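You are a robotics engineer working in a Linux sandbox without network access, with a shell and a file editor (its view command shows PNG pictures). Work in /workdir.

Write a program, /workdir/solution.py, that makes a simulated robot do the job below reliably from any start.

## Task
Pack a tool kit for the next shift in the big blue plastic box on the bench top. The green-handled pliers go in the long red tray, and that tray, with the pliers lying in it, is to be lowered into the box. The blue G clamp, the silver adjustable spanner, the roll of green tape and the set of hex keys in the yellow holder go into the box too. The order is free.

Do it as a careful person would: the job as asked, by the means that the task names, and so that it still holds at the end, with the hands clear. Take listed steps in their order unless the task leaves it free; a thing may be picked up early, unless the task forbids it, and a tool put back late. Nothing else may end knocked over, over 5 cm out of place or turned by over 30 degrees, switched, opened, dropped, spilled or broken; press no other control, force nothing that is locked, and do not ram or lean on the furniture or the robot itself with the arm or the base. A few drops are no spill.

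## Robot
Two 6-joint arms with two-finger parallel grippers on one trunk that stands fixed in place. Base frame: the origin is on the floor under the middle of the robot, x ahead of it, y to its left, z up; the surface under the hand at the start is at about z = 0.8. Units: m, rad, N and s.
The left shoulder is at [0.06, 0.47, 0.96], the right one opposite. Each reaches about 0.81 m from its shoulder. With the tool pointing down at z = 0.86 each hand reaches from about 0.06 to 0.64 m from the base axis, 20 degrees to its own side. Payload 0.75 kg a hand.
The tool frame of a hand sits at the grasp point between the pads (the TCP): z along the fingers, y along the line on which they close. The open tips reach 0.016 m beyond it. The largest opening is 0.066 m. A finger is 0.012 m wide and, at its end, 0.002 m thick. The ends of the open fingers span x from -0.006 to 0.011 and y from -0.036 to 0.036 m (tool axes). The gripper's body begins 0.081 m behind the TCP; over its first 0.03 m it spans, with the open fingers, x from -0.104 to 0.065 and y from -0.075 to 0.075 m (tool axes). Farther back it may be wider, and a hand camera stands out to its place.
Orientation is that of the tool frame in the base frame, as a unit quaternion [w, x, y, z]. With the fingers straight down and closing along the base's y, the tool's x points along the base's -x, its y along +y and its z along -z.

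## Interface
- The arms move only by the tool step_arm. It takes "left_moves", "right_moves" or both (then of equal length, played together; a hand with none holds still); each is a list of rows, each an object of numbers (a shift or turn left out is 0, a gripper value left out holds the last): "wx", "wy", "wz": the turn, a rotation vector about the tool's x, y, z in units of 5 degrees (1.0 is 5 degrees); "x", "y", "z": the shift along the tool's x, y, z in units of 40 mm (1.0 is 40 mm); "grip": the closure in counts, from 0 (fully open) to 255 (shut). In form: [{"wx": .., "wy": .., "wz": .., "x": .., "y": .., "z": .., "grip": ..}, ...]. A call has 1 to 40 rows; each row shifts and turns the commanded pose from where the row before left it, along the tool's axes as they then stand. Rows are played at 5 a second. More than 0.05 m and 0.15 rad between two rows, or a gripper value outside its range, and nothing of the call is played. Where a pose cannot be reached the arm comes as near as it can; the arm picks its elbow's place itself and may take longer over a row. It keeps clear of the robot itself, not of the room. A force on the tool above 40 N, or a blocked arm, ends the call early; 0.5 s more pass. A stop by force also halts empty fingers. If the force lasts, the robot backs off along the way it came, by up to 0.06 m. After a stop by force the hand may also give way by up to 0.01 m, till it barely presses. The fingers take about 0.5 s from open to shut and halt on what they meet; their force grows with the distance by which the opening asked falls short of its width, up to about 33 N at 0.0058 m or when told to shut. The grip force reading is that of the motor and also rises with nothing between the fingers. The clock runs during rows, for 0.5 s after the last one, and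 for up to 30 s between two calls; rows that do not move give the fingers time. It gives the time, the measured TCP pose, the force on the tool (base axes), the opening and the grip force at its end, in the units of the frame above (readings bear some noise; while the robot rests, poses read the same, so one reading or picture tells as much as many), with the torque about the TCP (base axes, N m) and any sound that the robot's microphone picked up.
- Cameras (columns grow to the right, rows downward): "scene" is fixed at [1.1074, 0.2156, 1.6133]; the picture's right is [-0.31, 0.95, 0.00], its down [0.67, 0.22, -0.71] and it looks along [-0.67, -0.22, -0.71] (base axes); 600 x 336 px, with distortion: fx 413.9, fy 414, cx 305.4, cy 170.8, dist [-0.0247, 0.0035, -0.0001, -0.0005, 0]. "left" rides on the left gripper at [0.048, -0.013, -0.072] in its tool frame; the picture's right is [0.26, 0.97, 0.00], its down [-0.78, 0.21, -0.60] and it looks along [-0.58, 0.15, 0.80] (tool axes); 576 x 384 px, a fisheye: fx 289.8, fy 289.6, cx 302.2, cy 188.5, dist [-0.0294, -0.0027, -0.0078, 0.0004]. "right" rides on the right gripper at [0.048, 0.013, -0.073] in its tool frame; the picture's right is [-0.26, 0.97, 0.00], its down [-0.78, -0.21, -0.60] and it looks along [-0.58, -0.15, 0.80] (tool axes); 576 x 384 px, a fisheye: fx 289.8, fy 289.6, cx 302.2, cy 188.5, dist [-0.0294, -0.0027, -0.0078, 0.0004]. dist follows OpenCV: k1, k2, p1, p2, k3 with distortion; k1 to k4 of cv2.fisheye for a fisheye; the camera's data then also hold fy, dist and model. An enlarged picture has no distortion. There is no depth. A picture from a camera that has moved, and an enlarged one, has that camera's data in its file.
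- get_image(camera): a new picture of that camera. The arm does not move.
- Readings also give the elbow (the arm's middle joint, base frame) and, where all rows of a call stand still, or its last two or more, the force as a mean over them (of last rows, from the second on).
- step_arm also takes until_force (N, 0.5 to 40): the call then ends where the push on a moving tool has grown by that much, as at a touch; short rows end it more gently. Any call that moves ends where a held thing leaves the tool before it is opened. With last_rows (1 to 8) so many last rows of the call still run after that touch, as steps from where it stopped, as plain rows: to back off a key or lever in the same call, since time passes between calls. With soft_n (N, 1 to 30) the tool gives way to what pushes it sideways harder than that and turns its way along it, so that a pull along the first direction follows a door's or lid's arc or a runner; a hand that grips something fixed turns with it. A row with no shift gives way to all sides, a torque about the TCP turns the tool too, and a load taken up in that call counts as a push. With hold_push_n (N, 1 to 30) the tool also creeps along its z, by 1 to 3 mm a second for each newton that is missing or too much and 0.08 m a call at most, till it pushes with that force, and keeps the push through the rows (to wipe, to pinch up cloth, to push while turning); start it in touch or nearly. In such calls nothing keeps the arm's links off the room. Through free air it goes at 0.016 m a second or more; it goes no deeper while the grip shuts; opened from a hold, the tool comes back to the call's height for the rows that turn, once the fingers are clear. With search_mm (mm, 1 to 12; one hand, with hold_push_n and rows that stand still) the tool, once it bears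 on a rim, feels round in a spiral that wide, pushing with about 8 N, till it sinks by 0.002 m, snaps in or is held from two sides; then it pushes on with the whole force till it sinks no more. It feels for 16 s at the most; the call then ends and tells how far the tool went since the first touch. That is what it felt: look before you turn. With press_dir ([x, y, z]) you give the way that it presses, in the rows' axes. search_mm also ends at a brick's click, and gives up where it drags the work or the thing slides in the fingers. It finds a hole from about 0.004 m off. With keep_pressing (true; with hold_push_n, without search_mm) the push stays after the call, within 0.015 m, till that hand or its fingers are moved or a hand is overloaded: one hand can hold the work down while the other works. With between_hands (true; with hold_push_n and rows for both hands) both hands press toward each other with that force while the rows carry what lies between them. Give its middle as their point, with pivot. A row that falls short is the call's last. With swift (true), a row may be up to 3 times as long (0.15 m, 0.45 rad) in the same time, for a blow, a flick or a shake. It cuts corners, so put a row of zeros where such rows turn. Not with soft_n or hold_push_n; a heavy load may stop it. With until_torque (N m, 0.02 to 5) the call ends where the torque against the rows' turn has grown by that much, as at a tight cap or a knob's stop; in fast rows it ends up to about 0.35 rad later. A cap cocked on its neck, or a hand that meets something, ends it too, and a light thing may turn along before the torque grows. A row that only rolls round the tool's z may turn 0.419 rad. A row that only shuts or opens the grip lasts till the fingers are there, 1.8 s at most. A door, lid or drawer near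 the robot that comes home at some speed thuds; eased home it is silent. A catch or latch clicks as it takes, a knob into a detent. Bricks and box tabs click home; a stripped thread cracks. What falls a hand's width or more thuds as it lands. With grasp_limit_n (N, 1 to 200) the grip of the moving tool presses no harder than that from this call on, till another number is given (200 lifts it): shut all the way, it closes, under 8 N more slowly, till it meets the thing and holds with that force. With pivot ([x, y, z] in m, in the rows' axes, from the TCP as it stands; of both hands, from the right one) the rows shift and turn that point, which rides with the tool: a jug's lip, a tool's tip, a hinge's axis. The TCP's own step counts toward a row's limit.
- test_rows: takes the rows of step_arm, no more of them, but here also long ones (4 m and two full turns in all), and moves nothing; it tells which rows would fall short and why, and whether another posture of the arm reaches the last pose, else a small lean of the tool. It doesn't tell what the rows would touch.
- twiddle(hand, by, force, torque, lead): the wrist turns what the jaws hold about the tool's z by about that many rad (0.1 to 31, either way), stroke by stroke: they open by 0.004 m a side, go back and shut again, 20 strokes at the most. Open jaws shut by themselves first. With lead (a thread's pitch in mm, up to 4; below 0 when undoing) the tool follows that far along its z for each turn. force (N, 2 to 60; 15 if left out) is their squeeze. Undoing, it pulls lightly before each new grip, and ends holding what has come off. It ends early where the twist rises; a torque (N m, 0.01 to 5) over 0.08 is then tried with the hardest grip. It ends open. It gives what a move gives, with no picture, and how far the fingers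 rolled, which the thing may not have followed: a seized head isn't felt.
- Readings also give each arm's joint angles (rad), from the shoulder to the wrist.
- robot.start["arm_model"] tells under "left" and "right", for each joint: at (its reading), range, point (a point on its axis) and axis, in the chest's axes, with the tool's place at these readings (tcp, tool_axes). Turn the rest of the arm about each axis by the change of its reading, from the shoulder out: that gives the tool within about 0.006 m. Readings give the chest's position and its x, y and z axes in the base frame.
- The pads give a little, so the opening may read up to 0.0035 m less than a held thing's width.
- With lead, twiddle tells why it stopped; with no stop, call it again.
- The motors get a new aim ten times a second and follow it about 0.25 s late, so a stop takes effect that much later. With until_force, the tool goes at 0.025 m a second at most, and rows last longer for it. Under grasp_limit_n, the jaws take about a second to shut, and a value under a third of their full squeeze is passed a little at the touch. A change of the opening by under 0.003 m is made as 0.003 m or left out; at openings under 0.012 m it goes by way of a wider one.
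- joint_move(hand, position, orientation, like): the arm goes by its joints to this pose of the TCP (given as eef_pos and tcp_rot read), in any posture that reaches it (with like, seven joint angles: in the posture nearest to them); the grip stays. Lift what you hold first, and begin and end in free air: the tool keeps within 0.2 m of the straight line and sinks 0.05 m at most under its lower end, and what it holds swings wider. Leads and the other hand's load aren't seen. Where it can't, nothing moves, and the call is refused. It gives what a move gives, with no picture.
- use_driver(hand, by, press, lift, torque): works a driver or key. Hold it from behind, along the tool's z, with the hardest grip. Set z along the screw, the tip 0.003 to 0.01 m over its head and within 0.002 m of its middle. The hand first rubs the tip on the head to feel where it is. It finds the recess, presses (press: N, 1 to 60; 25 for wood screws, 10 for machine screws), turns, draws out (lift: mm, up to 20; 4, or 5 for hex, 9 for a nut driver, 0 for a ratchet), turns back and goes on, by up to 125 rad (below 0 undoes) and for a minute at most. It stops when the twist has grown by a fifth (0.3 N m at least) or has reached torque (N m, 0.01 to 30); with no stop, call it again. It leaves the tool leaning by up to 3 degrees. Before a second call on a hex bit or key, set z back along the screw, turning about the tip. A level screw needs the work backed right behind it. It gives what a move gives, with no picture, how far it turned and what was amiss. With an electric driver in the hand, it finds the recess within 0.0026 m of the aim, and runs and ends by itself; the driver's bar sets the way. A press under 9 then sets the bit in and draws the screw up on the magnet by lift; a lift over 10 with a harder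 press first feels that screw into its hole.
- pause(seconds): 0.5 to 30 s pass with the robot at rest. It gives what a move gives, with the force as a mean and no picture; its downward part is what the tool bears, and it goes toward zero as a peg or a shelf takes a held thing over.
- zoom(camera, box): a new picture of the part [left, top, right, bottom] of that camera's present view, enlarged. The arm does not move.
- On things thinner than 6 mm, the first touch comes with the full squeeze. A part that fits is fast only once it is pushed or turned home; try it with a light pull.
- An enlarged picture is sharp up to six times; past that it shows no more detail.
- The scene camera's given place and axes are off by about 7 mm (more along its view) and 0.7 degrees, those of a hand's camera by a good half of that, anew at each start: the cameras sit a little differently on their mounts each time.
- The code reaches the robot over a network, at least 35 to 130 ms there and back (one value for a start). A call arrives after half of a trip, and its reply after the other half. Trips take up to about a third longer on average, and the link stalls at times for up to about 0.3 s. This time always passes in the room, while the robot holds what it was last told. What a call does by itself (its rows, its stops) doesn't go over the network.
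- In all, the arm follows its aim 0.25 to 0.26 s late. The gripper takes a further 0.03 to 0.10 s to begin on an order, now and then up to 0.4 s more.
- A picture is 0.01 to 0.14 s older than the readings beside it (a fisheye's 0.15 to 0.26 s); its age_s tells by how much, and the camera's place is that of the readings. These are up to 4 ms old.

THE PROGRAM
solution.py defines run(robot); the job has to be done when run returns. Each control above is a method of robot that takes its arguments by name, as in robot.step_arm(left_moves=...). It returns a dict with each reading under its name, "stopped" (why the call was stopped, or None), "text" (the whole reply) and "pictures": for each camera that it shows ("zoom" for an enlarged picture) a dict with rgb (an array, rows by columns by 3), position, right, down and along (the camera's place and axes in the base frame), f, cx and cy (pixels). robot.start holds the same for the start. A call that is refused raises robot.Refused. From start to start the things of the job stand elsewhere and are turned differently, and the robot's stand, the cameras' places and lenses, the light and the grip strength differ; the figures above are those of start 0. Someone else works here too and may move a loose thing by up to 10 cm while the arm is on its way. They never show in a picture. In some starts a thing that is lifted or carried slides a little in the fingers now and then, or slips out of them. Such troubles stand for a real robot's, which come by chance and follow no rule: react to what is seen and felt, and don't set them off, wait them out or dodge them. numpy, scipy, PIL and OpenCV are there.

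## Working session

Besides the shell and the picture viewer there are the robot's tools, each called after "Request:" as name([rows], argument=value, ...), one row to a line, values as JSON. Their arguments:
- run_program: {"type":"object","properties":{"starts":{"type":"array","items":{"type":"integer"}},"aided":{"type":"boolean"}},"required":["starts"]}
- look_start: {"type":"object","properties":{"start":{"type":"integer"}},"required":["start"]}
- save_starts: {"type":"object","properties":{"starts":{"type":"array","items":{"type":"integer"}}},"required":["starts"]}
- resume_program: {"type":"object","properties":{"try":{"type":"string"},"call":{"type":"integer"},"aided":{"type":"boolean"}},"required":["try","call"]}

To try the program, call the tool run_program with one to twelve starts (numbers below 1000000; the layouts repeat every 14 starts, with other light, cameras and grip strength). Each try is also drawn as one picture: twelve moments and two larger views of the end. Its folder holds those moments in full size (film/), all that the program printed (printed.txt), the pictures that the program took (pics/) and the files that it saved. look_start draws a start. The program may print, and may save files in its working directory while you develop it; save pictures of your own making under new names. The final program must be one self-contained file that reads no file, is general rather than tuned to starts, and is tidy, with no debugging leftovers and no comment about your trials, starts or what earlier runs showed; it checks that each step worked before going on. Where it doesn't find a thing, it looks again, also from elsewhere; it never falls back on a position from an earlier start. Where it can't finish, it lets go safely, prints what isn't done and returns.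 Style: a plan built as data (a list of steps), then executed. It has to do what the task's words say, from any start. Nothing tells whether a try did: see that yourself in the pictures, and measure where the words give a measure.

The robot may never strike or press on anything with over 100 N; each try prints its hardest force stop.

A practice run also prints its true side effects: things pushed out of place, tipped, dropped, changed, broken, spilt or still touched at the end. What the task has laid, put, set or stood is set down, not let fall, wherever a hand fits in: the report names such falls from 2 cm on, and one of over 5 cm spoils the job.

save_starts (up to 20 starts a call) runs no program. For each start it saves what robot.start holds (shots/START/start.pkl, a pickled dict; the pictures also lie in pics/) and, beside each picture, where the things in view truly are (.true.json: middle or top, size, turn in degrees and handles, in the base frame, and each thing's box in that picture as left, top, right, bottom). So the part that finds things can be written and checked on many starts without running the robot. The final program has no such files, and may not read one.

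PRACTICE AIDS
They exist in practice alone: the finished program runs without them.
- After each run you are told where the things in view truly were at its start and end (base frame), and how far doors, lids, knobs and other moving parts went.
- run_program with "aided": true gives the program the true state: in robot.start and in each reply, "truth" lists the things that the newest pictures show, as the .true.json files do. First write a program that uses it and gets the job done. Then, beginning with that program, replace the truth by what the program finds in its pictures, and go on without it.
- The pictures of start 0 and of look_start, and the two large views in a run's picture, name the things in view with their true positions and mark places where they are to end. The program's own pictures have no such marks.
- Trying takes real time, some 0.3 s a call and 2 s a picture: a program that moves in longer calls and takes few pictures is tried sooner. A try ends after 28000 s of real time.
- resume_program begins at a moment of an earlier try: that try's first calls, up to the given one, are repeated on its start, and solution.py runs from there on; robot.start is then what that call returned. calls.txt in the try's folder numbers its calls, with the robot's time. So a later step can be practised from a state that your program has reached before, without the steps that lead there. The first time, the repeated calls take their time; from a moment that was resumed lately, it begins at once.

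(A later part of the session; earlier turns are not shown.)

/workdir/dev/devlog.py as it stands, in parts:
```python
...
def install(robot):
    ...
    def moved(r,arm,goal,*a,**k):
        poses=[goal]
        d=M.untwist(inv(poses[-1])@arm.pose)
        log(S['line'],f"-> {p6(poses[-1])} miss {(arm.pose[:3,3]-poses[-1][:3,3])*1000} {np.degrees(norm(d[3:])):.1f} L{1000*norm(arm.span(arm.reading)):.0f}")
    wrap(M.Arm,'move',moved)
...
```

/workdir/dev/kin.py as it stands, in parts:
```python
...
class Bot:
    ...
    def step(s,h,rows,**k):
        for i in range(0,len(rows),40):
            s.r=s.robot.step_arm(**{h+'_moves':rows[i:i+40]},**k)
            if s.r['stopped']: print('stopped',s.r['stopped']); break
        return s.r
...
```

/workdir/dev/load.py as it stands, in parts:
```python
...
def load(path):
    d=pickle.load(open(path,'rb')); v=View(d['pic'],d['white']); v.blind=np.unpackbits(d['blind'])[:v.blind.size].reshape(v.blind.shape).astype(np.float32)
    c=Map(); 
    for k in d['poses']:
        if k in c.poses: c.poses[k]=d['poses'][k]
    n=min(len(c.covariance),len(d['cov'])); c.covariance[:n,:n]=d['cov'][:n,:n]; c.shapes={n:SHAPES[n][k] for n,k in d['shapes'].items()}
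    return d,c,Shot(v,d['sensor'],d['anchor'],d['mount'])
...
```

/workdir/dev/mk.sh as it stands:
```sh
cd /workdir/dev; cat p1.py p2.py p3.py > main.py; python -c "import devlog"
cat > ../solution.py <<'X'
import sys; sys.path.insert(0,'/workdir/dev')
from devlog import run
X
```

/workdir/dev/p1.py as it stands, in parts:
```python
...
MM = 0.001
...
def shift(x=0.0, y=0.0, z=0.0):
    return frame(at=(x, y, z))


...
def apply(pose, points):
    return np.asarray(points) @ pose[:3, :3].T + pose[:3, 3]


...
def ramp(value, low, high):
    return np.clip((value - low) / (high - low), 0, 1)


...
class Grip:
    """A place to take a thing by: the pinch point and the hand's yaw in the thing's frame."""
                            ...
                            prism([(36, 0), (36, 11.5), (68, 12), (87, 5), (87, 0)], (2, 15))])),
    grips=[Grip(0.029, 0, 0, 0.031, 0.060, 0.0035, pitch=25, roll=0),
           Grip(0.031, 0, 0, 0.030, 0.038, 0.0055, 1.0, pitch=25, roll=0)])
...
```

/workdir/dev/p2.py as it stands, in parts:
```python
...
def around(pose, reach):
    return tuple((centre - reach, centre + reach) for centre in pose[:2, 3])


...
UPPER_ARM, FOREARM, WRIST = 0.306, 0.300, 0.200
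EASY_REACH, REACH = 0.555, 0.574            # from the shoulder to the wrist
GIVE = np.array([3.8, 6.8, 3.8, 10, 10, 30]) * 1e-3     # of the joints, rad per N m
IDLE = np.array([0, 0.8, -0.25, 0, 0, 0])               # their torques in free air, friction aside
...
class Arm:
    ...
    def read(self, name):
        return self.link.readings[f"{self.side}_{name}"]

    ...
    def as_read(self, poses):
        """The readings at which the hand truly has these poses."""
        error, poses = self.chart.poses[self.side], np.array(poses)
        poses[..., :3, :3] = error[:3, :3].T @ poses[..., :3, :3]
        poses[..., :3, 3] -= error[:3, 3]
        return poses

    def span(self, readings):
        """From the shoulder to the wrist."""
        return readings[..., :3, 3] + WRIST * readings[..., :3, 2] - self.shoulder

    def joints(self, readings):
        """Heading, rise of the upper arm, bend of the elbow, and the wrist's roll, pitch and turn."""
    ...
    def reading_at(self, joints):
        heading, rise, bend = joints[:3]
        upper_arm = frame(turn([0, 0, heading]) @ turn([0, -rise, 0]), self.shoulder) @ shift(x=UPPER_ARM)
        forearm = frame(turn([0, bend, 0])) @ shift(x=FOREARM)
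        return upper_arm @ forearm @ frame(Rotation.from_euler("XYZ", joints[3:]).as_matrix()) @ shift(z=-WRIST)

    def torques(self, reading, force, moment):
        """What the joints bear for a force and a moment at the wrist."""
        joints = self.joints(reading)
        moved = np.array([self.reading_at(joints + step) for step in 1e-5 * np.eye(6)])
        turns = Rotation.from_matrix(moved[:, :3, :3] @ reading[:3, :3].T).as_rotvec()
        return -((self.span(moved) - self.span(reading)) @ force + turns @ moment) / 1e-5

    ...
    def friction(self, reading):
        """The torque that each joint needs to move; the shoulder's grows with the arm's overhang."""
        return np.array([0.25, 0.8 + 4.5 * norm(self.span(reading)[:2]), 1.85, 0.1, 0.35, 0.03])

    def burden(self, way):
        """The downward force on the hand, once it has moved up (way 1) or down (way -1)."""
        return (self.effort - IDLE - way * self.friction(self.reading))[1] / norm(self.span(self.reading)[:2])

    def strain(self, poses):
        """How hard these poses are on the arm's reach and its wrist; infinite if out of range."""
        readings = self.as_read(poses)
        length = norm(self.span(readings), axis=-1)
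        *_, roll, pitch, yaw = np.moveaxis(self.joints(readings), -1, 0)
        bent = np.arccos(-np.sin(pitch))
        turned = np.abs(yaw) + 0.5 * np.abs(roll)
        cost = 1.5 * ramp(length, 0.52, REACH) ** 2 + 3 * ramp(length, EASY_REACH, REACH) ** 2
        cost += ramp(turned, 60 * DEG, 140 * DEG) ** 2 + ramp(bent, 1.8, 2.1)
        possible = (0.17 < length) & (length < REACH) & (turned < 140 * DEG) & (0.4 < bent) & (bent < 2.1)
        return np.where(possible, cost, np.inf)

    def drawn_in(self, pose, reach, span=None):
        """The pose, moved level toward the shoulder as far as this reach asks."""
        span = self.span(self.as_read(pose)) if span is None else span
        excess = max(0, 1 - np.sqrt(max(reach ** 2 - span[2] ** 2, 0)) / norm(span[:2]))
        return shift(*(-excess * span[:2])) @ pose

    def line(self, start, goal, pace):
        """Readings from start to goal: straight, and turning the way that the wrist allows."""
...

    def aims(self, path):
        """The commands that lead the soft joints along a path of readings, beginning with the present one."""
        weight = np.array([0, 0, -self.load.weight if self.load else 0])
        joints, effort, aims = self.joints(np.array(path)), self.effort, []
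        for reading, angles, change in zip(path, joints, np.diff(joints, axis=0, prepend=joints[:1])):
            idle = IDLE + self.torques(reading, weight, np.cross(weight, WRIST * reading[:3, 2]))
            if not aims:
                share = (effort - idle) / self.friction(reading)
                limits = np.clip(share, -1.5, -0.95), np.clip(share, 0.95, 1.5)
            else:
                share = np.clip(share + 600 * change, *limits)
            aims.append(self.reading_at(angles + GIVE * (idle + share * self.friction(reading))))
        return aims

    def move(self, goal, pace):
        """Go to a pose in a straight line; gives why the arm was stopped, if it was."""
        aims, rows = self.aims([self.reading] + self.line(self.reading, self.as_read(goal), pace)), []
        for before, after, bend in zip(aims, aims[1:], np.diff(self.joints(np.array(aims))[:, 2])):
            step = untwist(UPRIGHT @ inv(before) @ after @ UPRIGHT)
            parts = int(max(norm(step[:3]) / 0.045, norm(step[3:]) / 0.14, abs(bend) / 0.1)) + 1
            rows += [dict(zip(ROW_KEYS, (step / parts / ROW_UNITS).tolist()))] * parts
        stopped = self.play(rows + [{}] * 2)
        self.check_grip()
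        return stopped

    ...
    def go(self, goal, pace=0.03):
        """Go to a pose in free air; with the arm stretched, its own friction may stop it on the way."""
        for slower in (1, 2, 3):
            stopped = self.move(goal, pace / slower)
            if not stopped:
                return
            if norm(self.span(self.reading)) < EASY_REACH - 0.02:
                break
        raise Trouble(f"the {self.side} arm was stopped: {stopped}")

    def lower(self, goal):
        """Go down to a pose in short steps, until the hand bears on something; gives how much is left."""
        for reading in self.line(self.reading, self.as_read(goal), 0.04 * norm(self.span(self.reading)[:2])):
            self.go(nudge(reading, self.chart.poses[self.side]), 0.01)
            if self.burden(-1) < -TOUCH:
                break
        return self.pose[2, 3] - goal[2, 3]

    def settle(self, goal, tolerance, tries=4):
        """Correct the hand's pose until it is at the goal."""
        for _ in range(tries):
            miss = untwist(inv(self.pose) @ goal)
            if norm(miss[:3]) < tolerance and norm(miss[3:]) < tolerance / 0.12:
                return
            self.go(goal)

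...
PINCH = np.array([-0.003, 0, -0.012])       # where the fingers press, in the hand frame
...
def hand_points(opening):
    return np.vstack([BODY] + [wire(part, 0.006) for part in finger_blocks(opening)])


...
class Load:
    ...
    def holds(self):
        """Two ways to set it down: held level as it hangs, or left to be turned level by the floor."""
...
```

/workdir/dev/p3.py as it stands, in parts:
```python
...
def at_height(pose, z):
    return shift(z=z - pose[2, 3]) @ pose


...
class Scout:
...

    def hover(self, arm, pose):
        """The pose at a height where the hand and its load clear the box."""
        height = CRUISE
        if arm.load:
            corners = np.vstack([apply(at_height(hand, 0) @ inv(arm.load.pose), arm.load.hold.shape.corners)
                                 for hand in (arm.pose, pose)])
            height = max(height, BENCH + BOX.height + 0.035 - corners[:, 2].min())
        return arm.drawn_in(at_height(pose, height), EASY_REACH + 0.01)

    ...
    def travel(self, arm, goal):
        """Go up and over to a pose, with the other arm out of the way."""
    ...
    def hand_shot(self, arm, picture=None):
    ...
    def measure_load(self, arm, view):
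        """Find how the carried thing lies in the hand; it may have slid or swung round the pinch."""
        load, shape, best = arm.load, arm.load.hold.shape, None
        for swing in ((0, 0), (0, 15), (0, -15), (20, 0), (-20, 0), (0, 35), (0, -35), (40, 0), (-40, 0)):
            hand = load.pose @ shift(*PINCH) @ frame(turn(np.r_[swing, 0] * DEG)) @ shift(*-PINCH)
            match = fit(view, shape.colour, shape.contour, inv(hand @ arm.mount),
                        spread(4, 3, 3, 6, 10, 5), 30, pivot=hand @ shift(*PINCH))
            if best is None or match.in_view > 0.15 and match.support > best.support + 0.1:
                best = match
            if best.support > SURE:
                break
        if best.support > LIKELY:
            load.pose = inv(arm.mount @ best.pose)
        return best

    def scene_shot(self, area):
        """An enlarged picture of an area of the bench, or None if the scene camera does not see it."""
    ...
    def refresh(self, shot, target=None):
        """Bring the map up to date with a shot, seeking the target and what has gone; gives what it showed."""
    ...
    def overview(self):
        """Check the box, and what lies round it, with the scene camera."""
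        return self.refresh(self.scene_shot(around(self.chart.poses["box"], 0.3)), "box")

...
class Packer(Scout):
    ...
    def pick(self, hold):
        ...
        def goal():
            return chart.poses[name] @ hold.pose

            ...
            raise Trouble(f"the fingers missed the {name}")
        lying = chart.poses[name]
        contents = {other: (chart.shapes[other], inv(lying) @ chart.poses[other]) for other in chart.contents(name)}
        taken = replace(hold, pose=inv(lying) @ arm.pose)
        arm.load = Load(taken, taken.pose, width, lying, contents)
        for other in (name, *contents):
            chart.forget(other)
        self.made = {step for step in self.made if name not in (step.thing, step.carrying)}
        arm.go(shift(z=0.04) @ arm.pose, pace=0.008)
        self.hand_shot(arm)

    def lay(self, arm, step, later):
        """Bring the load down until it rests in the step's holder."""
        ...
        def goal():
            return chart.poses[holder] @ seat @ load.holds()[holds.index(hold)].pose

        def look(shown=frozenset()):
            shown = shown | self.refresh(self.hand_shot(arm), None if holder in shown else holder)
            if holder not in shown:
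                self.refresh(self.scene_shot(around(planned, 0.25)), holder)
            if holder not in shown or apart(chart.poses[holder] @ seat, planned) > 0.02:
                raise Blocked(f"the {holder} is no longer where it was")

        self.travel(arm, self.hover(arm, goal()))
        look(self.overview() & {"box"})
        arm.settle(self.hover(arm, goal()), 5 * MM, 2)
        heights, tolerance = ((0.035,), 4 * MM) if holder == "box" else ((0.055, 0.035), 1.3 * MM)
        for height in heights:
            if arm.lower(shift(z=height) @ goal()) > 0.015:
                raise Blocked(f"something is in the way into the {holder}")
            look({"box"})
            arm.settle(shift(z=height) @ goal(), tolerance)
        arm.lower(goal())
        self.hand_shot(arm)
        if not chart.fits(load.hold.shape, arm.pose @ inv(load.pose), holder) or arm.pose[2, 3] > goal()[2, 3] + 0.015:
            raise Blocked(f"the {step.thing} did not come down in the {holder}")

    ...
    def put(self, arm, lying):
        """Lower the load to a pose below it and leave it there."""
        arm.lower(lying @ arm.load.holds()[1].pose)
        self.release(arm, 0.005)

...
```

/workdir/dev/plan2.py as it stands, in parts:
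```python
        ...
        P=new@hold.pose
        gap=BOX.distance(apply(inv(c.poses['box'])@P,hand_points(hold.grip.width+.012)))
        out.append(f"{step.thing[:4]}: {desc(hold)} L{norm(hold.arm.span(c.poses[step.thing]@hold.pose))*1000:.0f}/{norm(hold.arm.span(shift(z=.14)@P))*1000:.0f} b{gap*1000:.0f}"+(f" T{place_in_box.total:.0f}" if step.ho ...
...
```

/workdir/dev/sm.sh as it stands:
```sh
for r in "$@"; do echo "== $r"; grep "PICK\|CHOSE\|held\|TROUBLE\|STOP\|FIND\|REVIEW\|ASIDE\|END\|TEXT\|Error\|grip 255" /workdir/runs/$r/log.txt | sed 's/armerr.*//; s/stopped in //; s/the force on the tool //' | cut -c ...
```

```bash
cd /workdir/dev; python - <<'E'
s=open('p2.py').read()
s=s.replace("EASY_REACH, REACH = 0.555, 0.574 ","EASY_REACH, REACH = 0.560, 0.585 ")
s=s.replace("cost = 1.5 * ramp(length, 0.52, REACH) ** 2 + 3 * ramp(length, EASY_REACH, REACH) ** 2\n        cost += ramp(","cost = 11 * ramp(length, 0.515, REACH) ** 4 + ramp(")
s=s.replace("if norm(self.span(self.reading)) < EASY_REACH - 0.02:","if norm(self.span(self.reading)) < EASY_REACH - 0.01:")
open('p2.py','w').write(s)
s=open('p3.py').read()
s=s.replace("def hover(self, arm, pose):","def hover(self, arm, pose, reach=EASY_REACH):")
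s=s.replace("return arm.drawn_in(at_height(pose, height), EASY_REACH + 0.01)","return arm.drawn_in(at_height(pose, height), reach)")
s=s.replace('''        arm.go(shift(z=0.04) @ arm.pose, pace=0.008)
        self.hand_shot(arm)
''','''        arm.go(shift(z=0.04) @ arm.pose, pace=0.008)
        arm.load.weight = np.clip(arm.burden(1), 0, 7)
        self.hand_shot(arm)
''')
s=s.replace('''                self.refresh(self.scene_shot(around(planned, 0.25)), holder)
''','''                shown = self.refresh(self.scene_shot(around(planned, 0.25)), holder)
''')
s=s.replace('''        self.travel(arm, self.hover(arm, goal()))
        look(self.overview() & {"box"})
        arm.settle(self.hover(arm, goal()), 5 * MM, 2)
''','''        self.travel(arm, self.hover(arm, goal(), REACH - 0.008))
        look(self.overview() & {"box"})
        arm.settle(self.hover(arm, goal(), REACH - 0.008), 5 * MM, 2)
''')
s=s.replace("        arm.lower(goal())\n","        arm.lower(shift(z=-0.002) @ goal())\n")
s=s.replace("        arm.lower(lying @ arm.load.holds()[1].pose)\n","        arm.lower(shift(z=-0.002) @ lying @ arm.load.holds()[1].pose)\n")
s=s.replace('''            if best is None or match.in_view > 0.15 and match.support > best.support + 0.1:
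                best = match
''','''            slid = apply(inv(arm.mount @ match.pose), PINCH) - apply(load.pose, PINCH)
            match.support *= norm(slid) < 0.02
            if best is None or match.in_view > 0.15 and match.support > best.support + 0.1:
                best = match
''')
open('p3.py','w').write(s)
s=open('p1.py').read()
s=s.replace("Grip(0.029, 0, 0, 0.031, 0.060, 0.0035, pitch=25, roll=0)","Grip(0.029, 0, 0, 0.032, 0.060, 0.002, pitch=25, roll=0)")
open('p1.py','w').write(s)
s=open('devlog.py').read()
s=s.replace("""{np.degrees(norm(d[3:])):.1f} L{1000*norm(arm.span(arm.reading)):.0f}")""","""{np.degrees(norm(d[3:])):.1f} L{1000*norm(arm.span(arm.reading)):.0f} b{arm.burden(-1):.1f}/{arm.burden(1):.1f}")""")
open('devlog.py','w').write(s)
E
sh mk.sh; grep -n "cost = 11" -B3 -A4 p2.py; python plan2.py
```

```text
274-        *_, roll, pitch, yaw = np.moveaxis(self.joints(readings), -1, 0)
275-        bent = np.arccos(-np.sin(pitch))
276-        turned = np.abs(yaw) + 0.5 * np.abs(roll)
277:        cost = 11 * ramp(length, 0.515, REACH) ** 4 + ramp(turned, 60 * DEG, 140 * DEG) ** 2 + ramp(bent, 1.8, 2.1)
278-        possible = (0.17 < length) & (length < REACH) & (turned < 140 * DEG) & (0.4 < bent) & (bent < 2.1)
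279-        return np.where(possible, cost, np.inf)
280-
281-    def drawn_in(self, pose, reach, span=None):
0 plie: l g(29,0) p0 r0 c0.0 L312/568 b27 | tray: l g(20,-31) p-25 r0 c1.8 L441/534 b-108 T21 | clam: r g(14,39) p-25 r0 c2.3 L330/565 b-112 T19 | span: r g(18,1) p-25 r8 c2.4 L311/562 b-113 T11 | hex : l g(0,0) p-32 r0 c0.6 L462/543 b-110 T6 | tape: r g(21,-12) p-32 r0 c0.5 L508/540 b-95 T2 True 14s
1 ASIDE tray l g(10,31) p0 r0 c0.2 [96. 36.] 30 | plie: l g(29,0) p0 r0 c0.0 L240/481 b25 | tray: l g(-30,31) p10 r0 c2.0 L445/528 b-108 T71 | clam: r g(-36,6) p-38 r16 c7.3 L420/553 b-99 T67 | span: r g(18,1) p-18 r0 c0.2 L354/562 b-111 T55 | hex : l g(0,0) p-18 r-30 c7.2 L564/506 b-99 T49 | tape: r g(-21,-12) p-44 r0 c6.3 L567/552 b-110 T40 True 7s
2 plie: l g(29,0) p0 r0 c0.0 L320/487 b82 | tray: l g(10,31) p32 r0 c2.4 L529/554 b-108 T36 | clam: r g(-36,6) p-32 r0 c5.1 L339/565 b-112 T28 | span: r g(18,1) p-32 r-8 c3.2 L291/553 b-105 T20 | hex : l g(0,0) p18 r-30 c3.1 L509/552 b-96 T12 | tape: r g(0,24) p-32 r0 c0.5 L460/543 b-110 T5 True 18s
3 plie: l g(29,0) p0 r0 c0.0 L400/448 b23 | tray: l g(30,31) p-32 r0 c5.8 L312/552 b-108 T30 | clam: r g(14,39) p0 r24 c2.0 L406/544 b-110 T21 | span: r g(18,1) p-25 r-8 c2.4 L364/546 b-101 T17 | hex : l g(0,0) p-32 r0 c1.1 L545/539 b-110 T9 | tape: r g(-12,-21) p-32 r0 c3.2 L561/496 b-110 T6 True 14s
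4 plie: l g(29,0) p0 r0 c0.0 L347/463 b25 | tray: l g(-30,31) p32 r-8 c5.1 L487/548 b-102 T133 | clam: r g(-36,6) p-32 r0 c5.1 L308/577 b-112 T128 | span: r g(18,1) p38 r-8 c3.5 L488/584 b-109 T116 | hex : l g(0,0) p-18 r-30 c2.3 L535/547 b-92 T56 | tape: r g(-24,0) p-38 r-8 c7.7 L572/549 b-107 T49 True 10s
5 plie: l g(29,0) p0 r0 c0.0 L386/410 b17 | tray: l g(-20,31) p-10 r-8 c3.3 L306/521 b-104 T32 | clam: r g(-36,6) p-32 r0 c5.5 L284/563 b-112 T27 | span: r g(18,1) p-25 r0 c0.5 L259/552 b-114 T15 | hex : l g(0,0) p-38 r0 c1.2 L439/550 b-103 T11 | tape: r g(12,-21) p-32 r0 c0.8 L540/533 b-110 T6 True 16s
6 ASIDE tray l g(0,31) p-10 r0 c0.1 [-0. 36.] 0 | plie: l g(29,0) p0 r0 c0.2 L410/456 b34 | tray: l g(-30,-31) p-32 r0 c4.5 L314/556 b-108 T48 | clam: r g(14,39) p-38 r24 c4.5 L296/583 b-108 T41 | span: r g(18,1) p-10 r0 c0.1 L354/557 b-111 T22 | hex : l g(0,0) p-18 r30 c2.2 L529/550 b-107 T17 | tape: r g(21,-12) p-32 r0 c0.5 L518/536 b-110 T12 True 22s
7 plie: l g(29,0) p0 r0 c0.8 L316/388 b48 | tray: l g(-20,-31) p-32 r0 c3.4 L251/558 b-108 T29 | clam: r g(14,39) p-25 r24 c2.5 L236/551 b-110 T20 | span: r g(18,1) p-32 r0 c0.7 L428/569 b-103 T15 | hex : l g(0,0) p-32 r0 c0.8 L461/544 b-110 T4 | tape: r g(-21,-12) p-32 r0 c0.7 L536/535 b-110 T3 True 19s
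8 plie: l g(29,0) p0 r0 c0.0 L322/444 b72 | tray: l g(-20,31) p-18 r-8 c3.7 L444/532 b-104 T33 | clam: r g(-36,6) p-38 r16 c7.0 L525/566 b-107 T28 | span: r g(18,1) p-18 r0 c0.2 L405/530 b-114 T15 | hex : l g(0,0) p-10 r30 c2.2 L534/541 b-106 T14 | tape: r g(-12,-21) p-44 r0 c2.9 L554/536 b-110 T10 True 17s
9 ASIDE tray l g(0,-31) p10 r0 c0.2 [-60.  48.] -30 | plie: l g(29,0) p0 r0 c0.0 L252/425 b38 | tray: l g(20,31) p-18 r0 c1.8 L306/437 b-108 T21 | clam: r g(14,39) p0 r0 c0.0 L338/540 b-112 T18 | span: r g(18,1) p-18 r0 c0.2 L207/546 b-114 T12 | hex : l g(0,0) p-18 r0 c0.2 L414/526 b-95 T11 | tape: r g(0,24) p-25 r8 c8.6 L567/550 b-89 T9 True 20s
10 ASIDE tray l g(0,-31) p0 r0 c0.0 [-0. 24.] 0 | plie: l g(29,0) p0 r0 c0.0 L294/441 b36 | tray: l g(30,31) p-18 r-8 c5.6 L327/557 b-108 T92 | clam: r g(-36,6) p-18 r-16 c6.2 L337/570 b-110 T89 | span: r g(18,1) p-32 r-8 c3.3 L301/559 b-113 T79 | hex : l g(0,0) p-25 r-16 c7.0 L567/576 b-98 T32 | tape: r g(-12,21) p-32 r0 c4.3 L562/566 b-110 T12 True 12s
11 plie: l g(29,0) p0 r0 c0.6 L332/451 b85 | tray: l g(20,-31) p-32 r0 c2.8 L317/544 b-108 T26 | clam: r g(-36,6) p-32 r8 c6.4 L331/536 b-95 T20 | span: r g(18,1) p-18 r0 c0.2 L319/541 b-114 T14 | hex : l g(0,0) p-32 r30 c2.8 L528/552 b-107 T11 | tape: r g(12,-21) p-32 r0 c2.9 L560/516 b-96 T5 True 16s
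12 plie: l g(29,0) p0 r0 c0.0 L467/496 b52 | tray: l g(-20,-31) p32 r0 c2.6 L531/554 b-108 T21 | clam: r g(14,39) p-32 r0 c1.5 L317/546 b-112 T17 | span: r g(18,1) p-10 r0 c0.1 L339/518 b-112 T9 | hex : l g(0,0) p-18 r-24 c2.2 L511/546 b-96 T8 | tape: r g(21,12) p-32 r-0 c0.5 L505/548 b-110 T3 True 22s
13 ASIDE tray l g(0,31) p-10 r0 c0.9 [-72.  48.] -30 | plie: l g(29,0) p0 r0 c0.0 L445/448 b39 | tray: l g(-20,-31) p-18 r8 c3.9 L333/540 b-104 T57 | clam: r g(14,39) p25 r-8 c1.2 L533/562 b-99 T37 | span: r g(18,1) p-18 r0 c0.2 L267/549 b-114 T28 | hex : l g(0,0) p-38 r0 c1.8 L550/540 b-110 T25 | tape: r g(-0,-24) p-44 r0 c9.9 L575/578 b-104 T23 True 8s
```

```bash
cd /workdir/dev; python - <<'E'
s=open('p2.py').read()
s=s.replace("EASY_REACH, REACH = 0.560, 0.585 ","EASY_REACH, REACH = 0.560, 0.592 ")
s=s.replace("cost = 11 * ramp(length, 0.515, REACH) ** 4 + ramp(","cost = 5 * ramp(length, 0.515, REACH) ** 4 + ramp(")
a=s.index('    def aims(self, path):'); b=s.index('    def move(self, goal, pace):')
s=s[:a]+'''    def paces(self, path):
        """The readings along a path, each with how hard the joints are urged on the way to it.

        With the arm stretched, the friction of shoulder and elbow adds up to what reads as a
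        collision.  So there they take turns, on a stair above the path.
        """
        yield path[0], np.zeros(6)
        for before, after in zip(path, path[1:]):
            start, end = self.joints(before), self.joints(after)
            urge = 600 * (end - start)
            if max(norm(self.span(before)), norm(self.span(after))) < EASY_REACH + 0.004:
                yield after, urge
                continue
            corner = np.array([max(start[1], end[1]), min(start[2], end[2])])
            legs = [leg for leg in ((start[1:3], corner, 3), (corner, end[1:3], -3)) if norm(leg[1] - leg[0])]
            for first, last, way in legs:
                for angles in [*np.linspace(first, last, int(norm(last - first) / 0.06) + 2), last]:
                    wrist = self.span(self.reading_at(np.r_[end[0], angles, end[3:]]))
                    yield shift(*(wrist - self.span(after))) @ after, np.r_[urge[0], way, -way, urge[3:]]

    def aims(self, path):
        """The commands that lead the soft joints along a path of readings, beginning with the present one."""
        weight = np.array([0, 0, -self.load.weight if self.load else 0])

        def idle(reading):
            return IDLE + self.torques(reading, weight, np.cross(weight, WRIST * reading[:3, 2]))

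        share = (self.effort - idle(path[0])) / self.friction(path[0])
        limits = np.clip(share, -1.5, -0.95), np.clip(share, 0.95, 1.5)
        for reading, urge in self.paces(path):
            share = np.clip(share + urge, *limits) if urge.any() else share
            yield self.reading_at(self.joints(reading) + GIVE * (idle(reading) + share * self.friction(reading)))

'''+s[b:]
s=s.replace("aims, rows = self.aims([self.reading] + self.line(self.reading, self.as_read(goal), pace)), []","aims, rows = list(self.aims([self.reading] + self.line(self.reading, self.as_read(goal), pace))), []")
open('p2.py','w').write(s)
s=open('p3.py').read()
s=s.replace("REACH - 0.008","REACH")
open('p3.py','w').write(s)
s=open('plan2.py').read()
s=s.replace("hand_points(hold.grip.width+.012)))","hand_points(hold.grip.width+.012)),step.holder=='box')")
open('plan2.py','w').write(s)
E
sh mk.sh; python plan2.py 1 4 10 13
```

```text
1 ASIDE tray l g(10,31) p0 r0 c0.2 [96. 36.] 30 | plie: l g(29,0) p0 r0 c0.0 L240/481 b25 | tray: l g(-20,-31) p18 r0 c5.0 L509/555 b15 T41 | clam: r g(-36,6) p-38 r16 c7.3 L420/577 b36 T36 | span: r g(18,1) p0 r0 c0.0 L404/575 b11 T24 | hex : l g(0,0) p-18 r-30 c4.8 L564/486 b30 T17 | tape: r g(-21,-12) p-44 r0 c3.9 L567/575 b10 T10 True 7s
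4 plie: l g(29,0) p0 r0 c0.0 L347/463 b25 | tray: l g(-30,31) p32 r-8 c5.1 L487/556 b17 T80 | clam: r g(-36,6) p-38 r8 c6.6 L317/580 b23 T72 | span: r g(18,1) p38 r0 c1.4 L489/587 b9 T61 | hex : l g(0,0) p-18 r-30 c2.2 L535/547 b18 T18 | tape: r g(12,-21) p-32 r8 c6.3 L586/554 b12 T12 True 5s
10 ASIDE tray l g(0,-31) p0 r0 c0.0 [-0. 24.] 0 | plie: l g(29,0) p0 r0 c0.0 L294/441 b36 | tray: l g(20,-31) p-18 r0 c1.6 L321/512 b19 T70 | clam: r g(-36,6) p-32 r-8 c6.3 L343/591 b9 T75 | span: r g(18,1) p-32 r0 c1.5 L274/588 b43 T61 | hex : l g(0,0) p-38 r-24 c2.6 L528/564 b11 T47 | tape: r g(21,-12) p-32 r0 c3.0 L565/557 b10 T40 True 8s
13 ASIDE tray l g(0,31) p-10 r0 c0.9 [-72.  48.] -30 | plie: l g(29,0) p0 r0 c0.0 L445/448 b39 | tray: l g(-30,-31) p-18 r8 c3.9 L323/575 b13 T35 | clam: r g(14,39) p-25 r0 c0.4 L354/565 b25 T24 | span: r g(18,1) p-18 r-8 c2.2 L265/534 b11 T19 | hex : l g(0,0) p-32 r0 c2.1 L569/540 b17 T13 | tape: r g(-0,-24) p-44 r0 c5.6 L575/563 b42 T8 True 7s
```

Request:
run_program(starts=[0,1], aided=true)

```text
start 0: the program ran to its end; ended at 709 s after 467 calls; force stops 6, the hardest at 40 N; side effects: none; picture: runs/010_start0/film.png
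truly, at the start (base frame, m): pliers middle [0.38, 0.388, 0.808], turned 123.0 degrees; pin tray middle [0.538, 0.212, 0.812], turned -174.0 degrees; parts tote middle [0.44, -0.05, 0.86], turned -90.0 degrees; g clamp middle [0.415, -0.331, 0.813], turned 5.0 degrees; adjustable spanner middle [0.464, -0.45, 0.808], turned -170.0 degrees; insulating tape middle [0.66, -0.322, 0.809], turned 139.0 degrees; hex key set middle [0.601, 0.332, 0.814], turned -39.0 degrees
truly, at the end (base frame, m): pliers middle [0.312, -0.061, 0.816], turned 89.0 degrees; pin tray middle [0.305, -0.051, 0.816], turned 89.0 degrees; parts tote middle [0.44, -0.05, 0.86], turned -90.0 degrees; g clamp middle [0.569, -0.067, 0.817], turned 90.0 degrees; adjustable spanner middle [0.464, -0.055, 0.812], turned -92.0 degrees; insulating tape middle [0.392, 0.037, 0.813], turned -132.0 degrees; hex key set middle [0.403, -0.072, 0.818], turned -75.0 degrees
truly, parts that move: emergency stop slides from 0 (shut) to 8 (open) mm: -0 at the start, -0 to -0 on the way, -0 at the end
Trouble: the right arm was stopped: stopped in row 3 (right hand): the force on the tool passed its limit at 40 N (the readings are from after the stop); the commanded pose is now the measured one.
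Trouble: the fingers came down on the spanner.
Trouble: the spanner is no longer where it was.
Trouble: the fingers came down on the spanner.
The kit is packed.

start 1: the program ran to its end; ended at 638 s after 393 calls; force stops 0; side effects: none; picture: runs/010_start1/film.png
truly, at the start (base frame, m): pliers middle [0.316, 0.437, 0.808], turned 178.0 degrees; pin tray middle [0.404, 0.348, 0.812], turned -8.0 degrees; parts tote middle [0.442, 0.067, 0.86], turned -1.0 degrees; g clamp middle [0.447, -0.216, 0.813], turned -6.0 degrees; adjustable spanner middle [0.461, -0.373, 0.808], turned 157.0 degrees; insulating tape middle [0.702, -0.161, 0.809], turned 83.0 degrees; hex key set middle [0.675, 0.278, 0.814], turned 3.0 degrees
truly, at the end (base frame, m): pliers middle [0.442, 0.182, 0.816], turned 12.0 degrees; pin tray middle [0.433, 0.186, 0.816], turned -168.0 degrees; parts tote middle [0.442, 0.067, 0.86], turned -1.0 degrees; g clamp middle [0.508, -0.016, 0.817], turned -90.0 degrees; adjustable spanner middle [0.367, -0.001, 0.812], turned -60.0 degrees; insulating tape middle [0.392, 0.08, 0.813], turned 121.0 degrees; hex key set middle [0.523, 0.105, 0.818], turned -7.0 degrees
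Trouble: the tray is no longer where it was.
The kit is packed.
```

```bash
cd /workdir/dev; sh sm.sh 010_start0 | grep -v "TEXT\|FIND" | cut -c1-135 | sed -n 1,75p
```

```text
== 010_start0
[  52.5] CHOSE pliers 0 (12.0 -0.0 3.0 | 0.0 0.0 yaw 180.0) L 564
[  52.5] PICK pliers left cost 0.00 hand (26.0 0.0 18.0 | 0.0 0.0 yaw 180.0) 
[  82.0]    #39 l2 F [5 0 7] w 34.0 grip 255 gf 33.2
[  85.2]   v17 held 0.92/0.69 in hand (24.9 0.1 -18.2 | -0.6 -1.5 yaw 180.0) world (367.1 388.3 838.9 | -0.8 -1.9 yaw 123.5)
[  85.2] CHOSE pliers 0 (12.0 -0.0 3.0 | 0.0 0.0 yaw 180.0) L 561
[  95.2]   v19 held 0.77/0.70 in hand (29.3 -0.1 -16.8 | -1.7 -6.0 yaw -179.5) world (551.1 216.7 962.1 | -2.1 -5.5 yaw -173.6)
[ 108.4]   v20 held 0.91/0.69 in hand (26.3 0.4 -19.8 | -1.6 -4.4 yaw 179.8) world (545.6 215.6 856.6 | 0.5 2.1 yaw -175.8)
[ 113.5]   v21 held 0.92/0.69 in hand (26.9 0.7 -20.3 | -3.0 -5.8 yaw 179.9) world (547.8 217.8 838.8 | -1.2 -1.1 yaw -174.4)
[ 118.8]   v22 held 0.92/0.70 in hand (26.5 0.6 -20.4 | -3.2 -6.4 yaw -180.0) world (548.0 217.9 804.0 | 0.1 -0.3 yaw -174.2)
[ 131.8] CHOSE tray 28 (0.0 144.0 5.0 | 0.0 0.0 yaw 180.0) L 540
[ 131.8] PICK tray left cost 3.46 hand (-23.5 32.7 25.6 | -7.5 -25.1 yaw -1.8) 
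[ 161.7]    #96 l2 F [-2  0  4] w 1.9 grip 255 gf 33.0
[ 164.9]   v28 held 1.00/0.23 in hand (11.6 -30.9 -32.2 | 2.2 25.6 yaw -0.7) world (530.7 215.7 837.0 | -4.2 1.0 yaw 2.5)
[ 164.9] CHOSE tray 0 (0.0 132.0 5.0 | 0.0 0.0 yaw 180.0) L 528
[ 177.1]   v30 held 1.00/0.23 in hand (11.8 -30.8 -31.9 | 2.0 25.4 yaw -0.7) world (307.4 -45.7 965.8 | 0.8 0.0 yaw -90.2)
[ 188.1]   v31 held 1.00/0.23 in hand (11.6 -31.0 -32.1 | 2.1 25.6 yaw -0.9) world (306.0 -47.3 838.9 | 0.5 0.1 yaw -90.1)
[ 192.2]   v32 held 1.00/0.23 in hand (11.3 -31.0 -32.3 | 2.1 26.2 yaw -1.0) world (306.2 -50.2 806.9 | 0.3 0.3 yaw -90.3)
[ 214.8] CHOSE clamp 19 (-24.0 -120.0 5.0 | 0.0 0.0 yaw -15.0) L 583
[ 214.8] PICK clamp right cost 2.33 hand (11.6 39.0 20.9 | 0.0 -25.0 yaw 0.0) 
[ 246.1]    #153 r2 F [2 3 7] w 21.5 grip 255 gf 33.0
[ 249.3]   v39 held 0.90/0.55 in hand (-19.2 -39.4 -12.9 | -2.2 24.0 yaw 0.0) world (409.4 -333.9 832.7 | -3.2 0.4 yaw 4.4)
[ 249.3] CHOSE clamp 1 (-24.0 -120.0 5.0 | 0.0 0.0 yaw -15.0) L 584
[ 263.4]   v41 held 0.84/0.55 in hand (-19.4 -39.4 -12.9 | -1.8 24.0 yaw 0.0) world (558.5 -70.6 967.2 | -1.2 -0.7 yaw 75.1)
[ 265.0]    #162 r20 F [-21 -16 -12] w 21.5 STOP row 4 (right hand): passed its limit at 40 N (the readings are from after the stop); t
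[ 267.9]    #163 r32 F [-26 -21 -12] w 21.5 STOP row 11 (right hand): passed its limit at 40 N (the readings are from after the stop); 
[ 269.2]    #164 r26 F [ 1  0 -1] w 21.5 STOP row 3 (right hand): passed its limit at 40 N (the readings are from after the stop); the 
[ 269.2] TROUBLE the right arm was stopped: row 3 (right hand): passed its limit at 40 N (the readings are from after the stop); the co
[ 270.5]    #165 r31 F [ 0 -1 -1] w 21.5 STOP row 4 (right hand): passed its limit at 40 N (the readings are from after the stop); the 
[ 273.1]    #166 r39 F [-1  0 -1] w 21.5 STOP row 10 (right hand): passed its limit at 40 N (the readings are from after the stop); the
[ 275.0]    #167 r40 F [-4 -3 -3] w 21.5 STOP row 5 (right hand): passed its limit at 40 N (the readings are from after the stop); the 
[ 275.0] TROUBLE the right arm was stopped: row 5 (right hand): passed its limit at 40 N (the readings are from after the stop); the co
[ 303.8] CHOSE clamp 8 (-24.0 -132.0 5.0 | 0.0 0.0 yaw 0.0) L 557
[ 303.8] PICK clamp right cost 1.72 hand (11.8 42.3 26.1 | -15.0 -25.3 yaw -3.6) 
[ 332.5]    #203 r2 F [-4 -4  6] w 20.7 grip 255 gf 32.9
[ 335.8]   v47 held 0.82/0.54 in hand (-27.7 -33.6 -30.6 | 15.6 25.9 yaw -4.1) world (538.7 -82.7 826.8 | 0.3 0.5 yaw 67.4)
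[ 335.8] CHOSE clamp 0 (-24.0 -132.0 5.0 | 0.0 0.0 yaw 0.0) L 550
[ 343.8]   v49 held 0.86/0.54 in hand (-28.0 -33.4 -30.5 | 16.1 26.2 yaw -4.4) world (573.4 -70.1 970.8 | -0.4 -1.0 yaw 90.1)
[ 355.8]   v50 held 0.78/0.54 in hand (-27.9 -33.4 -30.6 | 15.9 26.1 yaw -4.4) world (572.2 -69.5 845.8 | -0.6 -0.8 yaw 90.2)
[ 361.7]   v51 held 0.91/0.54 in hand (-27.9 -33.3 -30.6 | 16.0 26.1 yaw -4.5) world (572.8 -69.4 807.8 | -0.5 -0.9 yaw 90.2)
[ 376.1] CHOSE spanner 4 (0.0 -36.0 5.0 | 0.0 0.0 yaw 180.0) L 561
[ 376.1] PICK spanner right cost 0.20 hand (18.9 1.0 18.7 | 0.0 -18.0 yaw 180.0) 
[ 405.4] TROUBLE the fingers came down on the spanner
[ 412.2] CHOSE spanner 4 (0.0 -36.0 5.0 | 0.0 0.0 yaw 180.0) L 549
[ 412.2] PICK spanner right cost 0.20 hand (18.9 1.0 18.7 | 0.0 -18.0 yaw 180.0) 
[ 435.9] TROUBLE the spanner is no longer where it was
[ 443.3] CHOSE spanner 4 (0.0 -36.0 5.0 | 0.0 0.0 yaw 180.0) L 551
[ 443.3] PICK spanner right cost 0.20 hand (18.9 1.0 18.7 | 0.0 -18.0 yaw 180.0) 
[ 471.1] TROUBLE the fingers came down on the spanner
[ 482.6] CHOSE hex keys 4 (-12.0 36.0 5.0 | 0.0 0.0 yaw 15.0) L 555
[ 482.6] PICK hex keys left cost 0.68 hand (3.8 -0.0 22.8 | 0.0 -32.0 yaw 180.0) 
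[ 509.0]    #330 l2 F [3 0 8] w 35.5 grip 255 gf 33.1
[ 512.3]   v69 held 0.81/0.66 in hand (-8.4 0.0 -21.7 | -0.2 -31.7 yaw 179.8) world (599.5 332.7 835.5 | 0.2 -0.3 yaw 142.2)
[ 512.3] CHOSE hex keys 1 (-24.0 36.0 5.0 | 0.0 0.0 yaw 15.0) L 564
[ 524.2]   v71 held 0.71/0.66 in hand (-11.0 0.4 -23.5 | -0.4 -35.6 yaw -179.7) world (406.0 -70.8 954.9 | -1.4 -4.9 yaw 106.1)
[ 537.1]   v72 held 0.79/0.66 in hand (-8.5 0.1 -21.8 | -0.2 -31.9 yaw 179.9) world (404.1 -73.6 842.4 | -0.6 0.1 yaw 105.0)
[ 542.8]   v73 held 0.81/0.66 in hand (-8.6 0.0 -21.7 | -0.0 -32.3 yaw 179.8) world (404.6 -71.0 805.9 | -0.4 -0.1 yaw 105.4)
[ 562.4] CHOSE tape 2 (84.0 48.0 5.0 | 0.0 0.0 yaw 0.0) L 533
[ 562.4] PICK tape right cost 0.38 hand (-14.0 -19.6 22.9 | 0.0 -25.0 yaw -30.0) 
[ 584.6]    #379 r2 F [-7 -2  5] w 14.1 grip 255 gf 33.0
[ 587.9]   v79 held 1.00/0.44 in hand (-9.1 22.7 -21.7 | 13.0 21.8 yaw 31.5) world (662.4 -321.6 839.1 | 0.1 0.3 yaw 4.9)
[ 587.9] CHOSE tape 0 (84.0 48.0 5.0 | 0.0 0.0 yaw 0.0) L 539
[ 597.6]   v81 held 0.98/0.44 in hand (-9.2 22.8 -21.7 | 12.4 22.1 yaw 30.4) world (388.1 32.9 960.5 | -1.3 0.6 yaw 89.3)
[ 609.4]   v82 held 0.83/0.45 in hand (-9.4 22.4 -21.7 | 12.0 22.8 yaw 30.7) world (390.8 34.0 840.1 | -0.7 0.6 yaw 90.6)
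[ 615.1]   v83 held 0.72/0.44 in hand (-9.4 22.9 -21.1 | 13.1 21.7 yaw 31.1) world (392.4 36.7 807.6 | 0.5 -1.4 yaw 90.9)
[ 623.8] REVIEW
[ 631.8] CHOSE spanner 4 (-12.0 -36.0 5.0 | 0.0 0.0 yaw 180.0) L 564
[ 631.8] PICK spanner right cost 0.20 hand (18.9 1.0 18.7 | 0.0 -18.0 yaw 180.0) 
[ 662.0]    #437 r2 F [-6  0  6] w 22.2 grip 255 gf 33.0
[ 665.2]   v90 held 0.75/0.72 in hand (20.7 4.6 -31.3 | -44.2 -19.0 yaw 175.3) world (476.8 -448.1 840.5 | -44.6 2.4 yaw -165.9)
[ 665.2] CHOSE spanner 1 (12.0 -36.0 5.0 | 0.0 0.0 yaw 180.0) L 567
[ 676.4]   v92 held 0.80/0.71 in hand (21.2 4.1 -33.9 | -44.4 -18.1 yaw 176.1) world (469.8 -36.1 971.5 | -43.9 2.8 yaw -89.6)
[ 691.0]   v93 held 0.59/0.75 in hand (21.1 4.2 -32.3 | -47.5 -19.3 yaw 175.1) world (467.9 -37.0 847.8 | -47.6 3.2 yaw -89.9)
[ 695.6]   v94 held 0.52/0.83 in hand (22.5 4.6 -29.0 | -52.7 -17.7 yaw 175.5) world (464.9 -36.2 813.4 | -52.5 5.0 yaw -87.9)
[ 704.5] REVIEW
```

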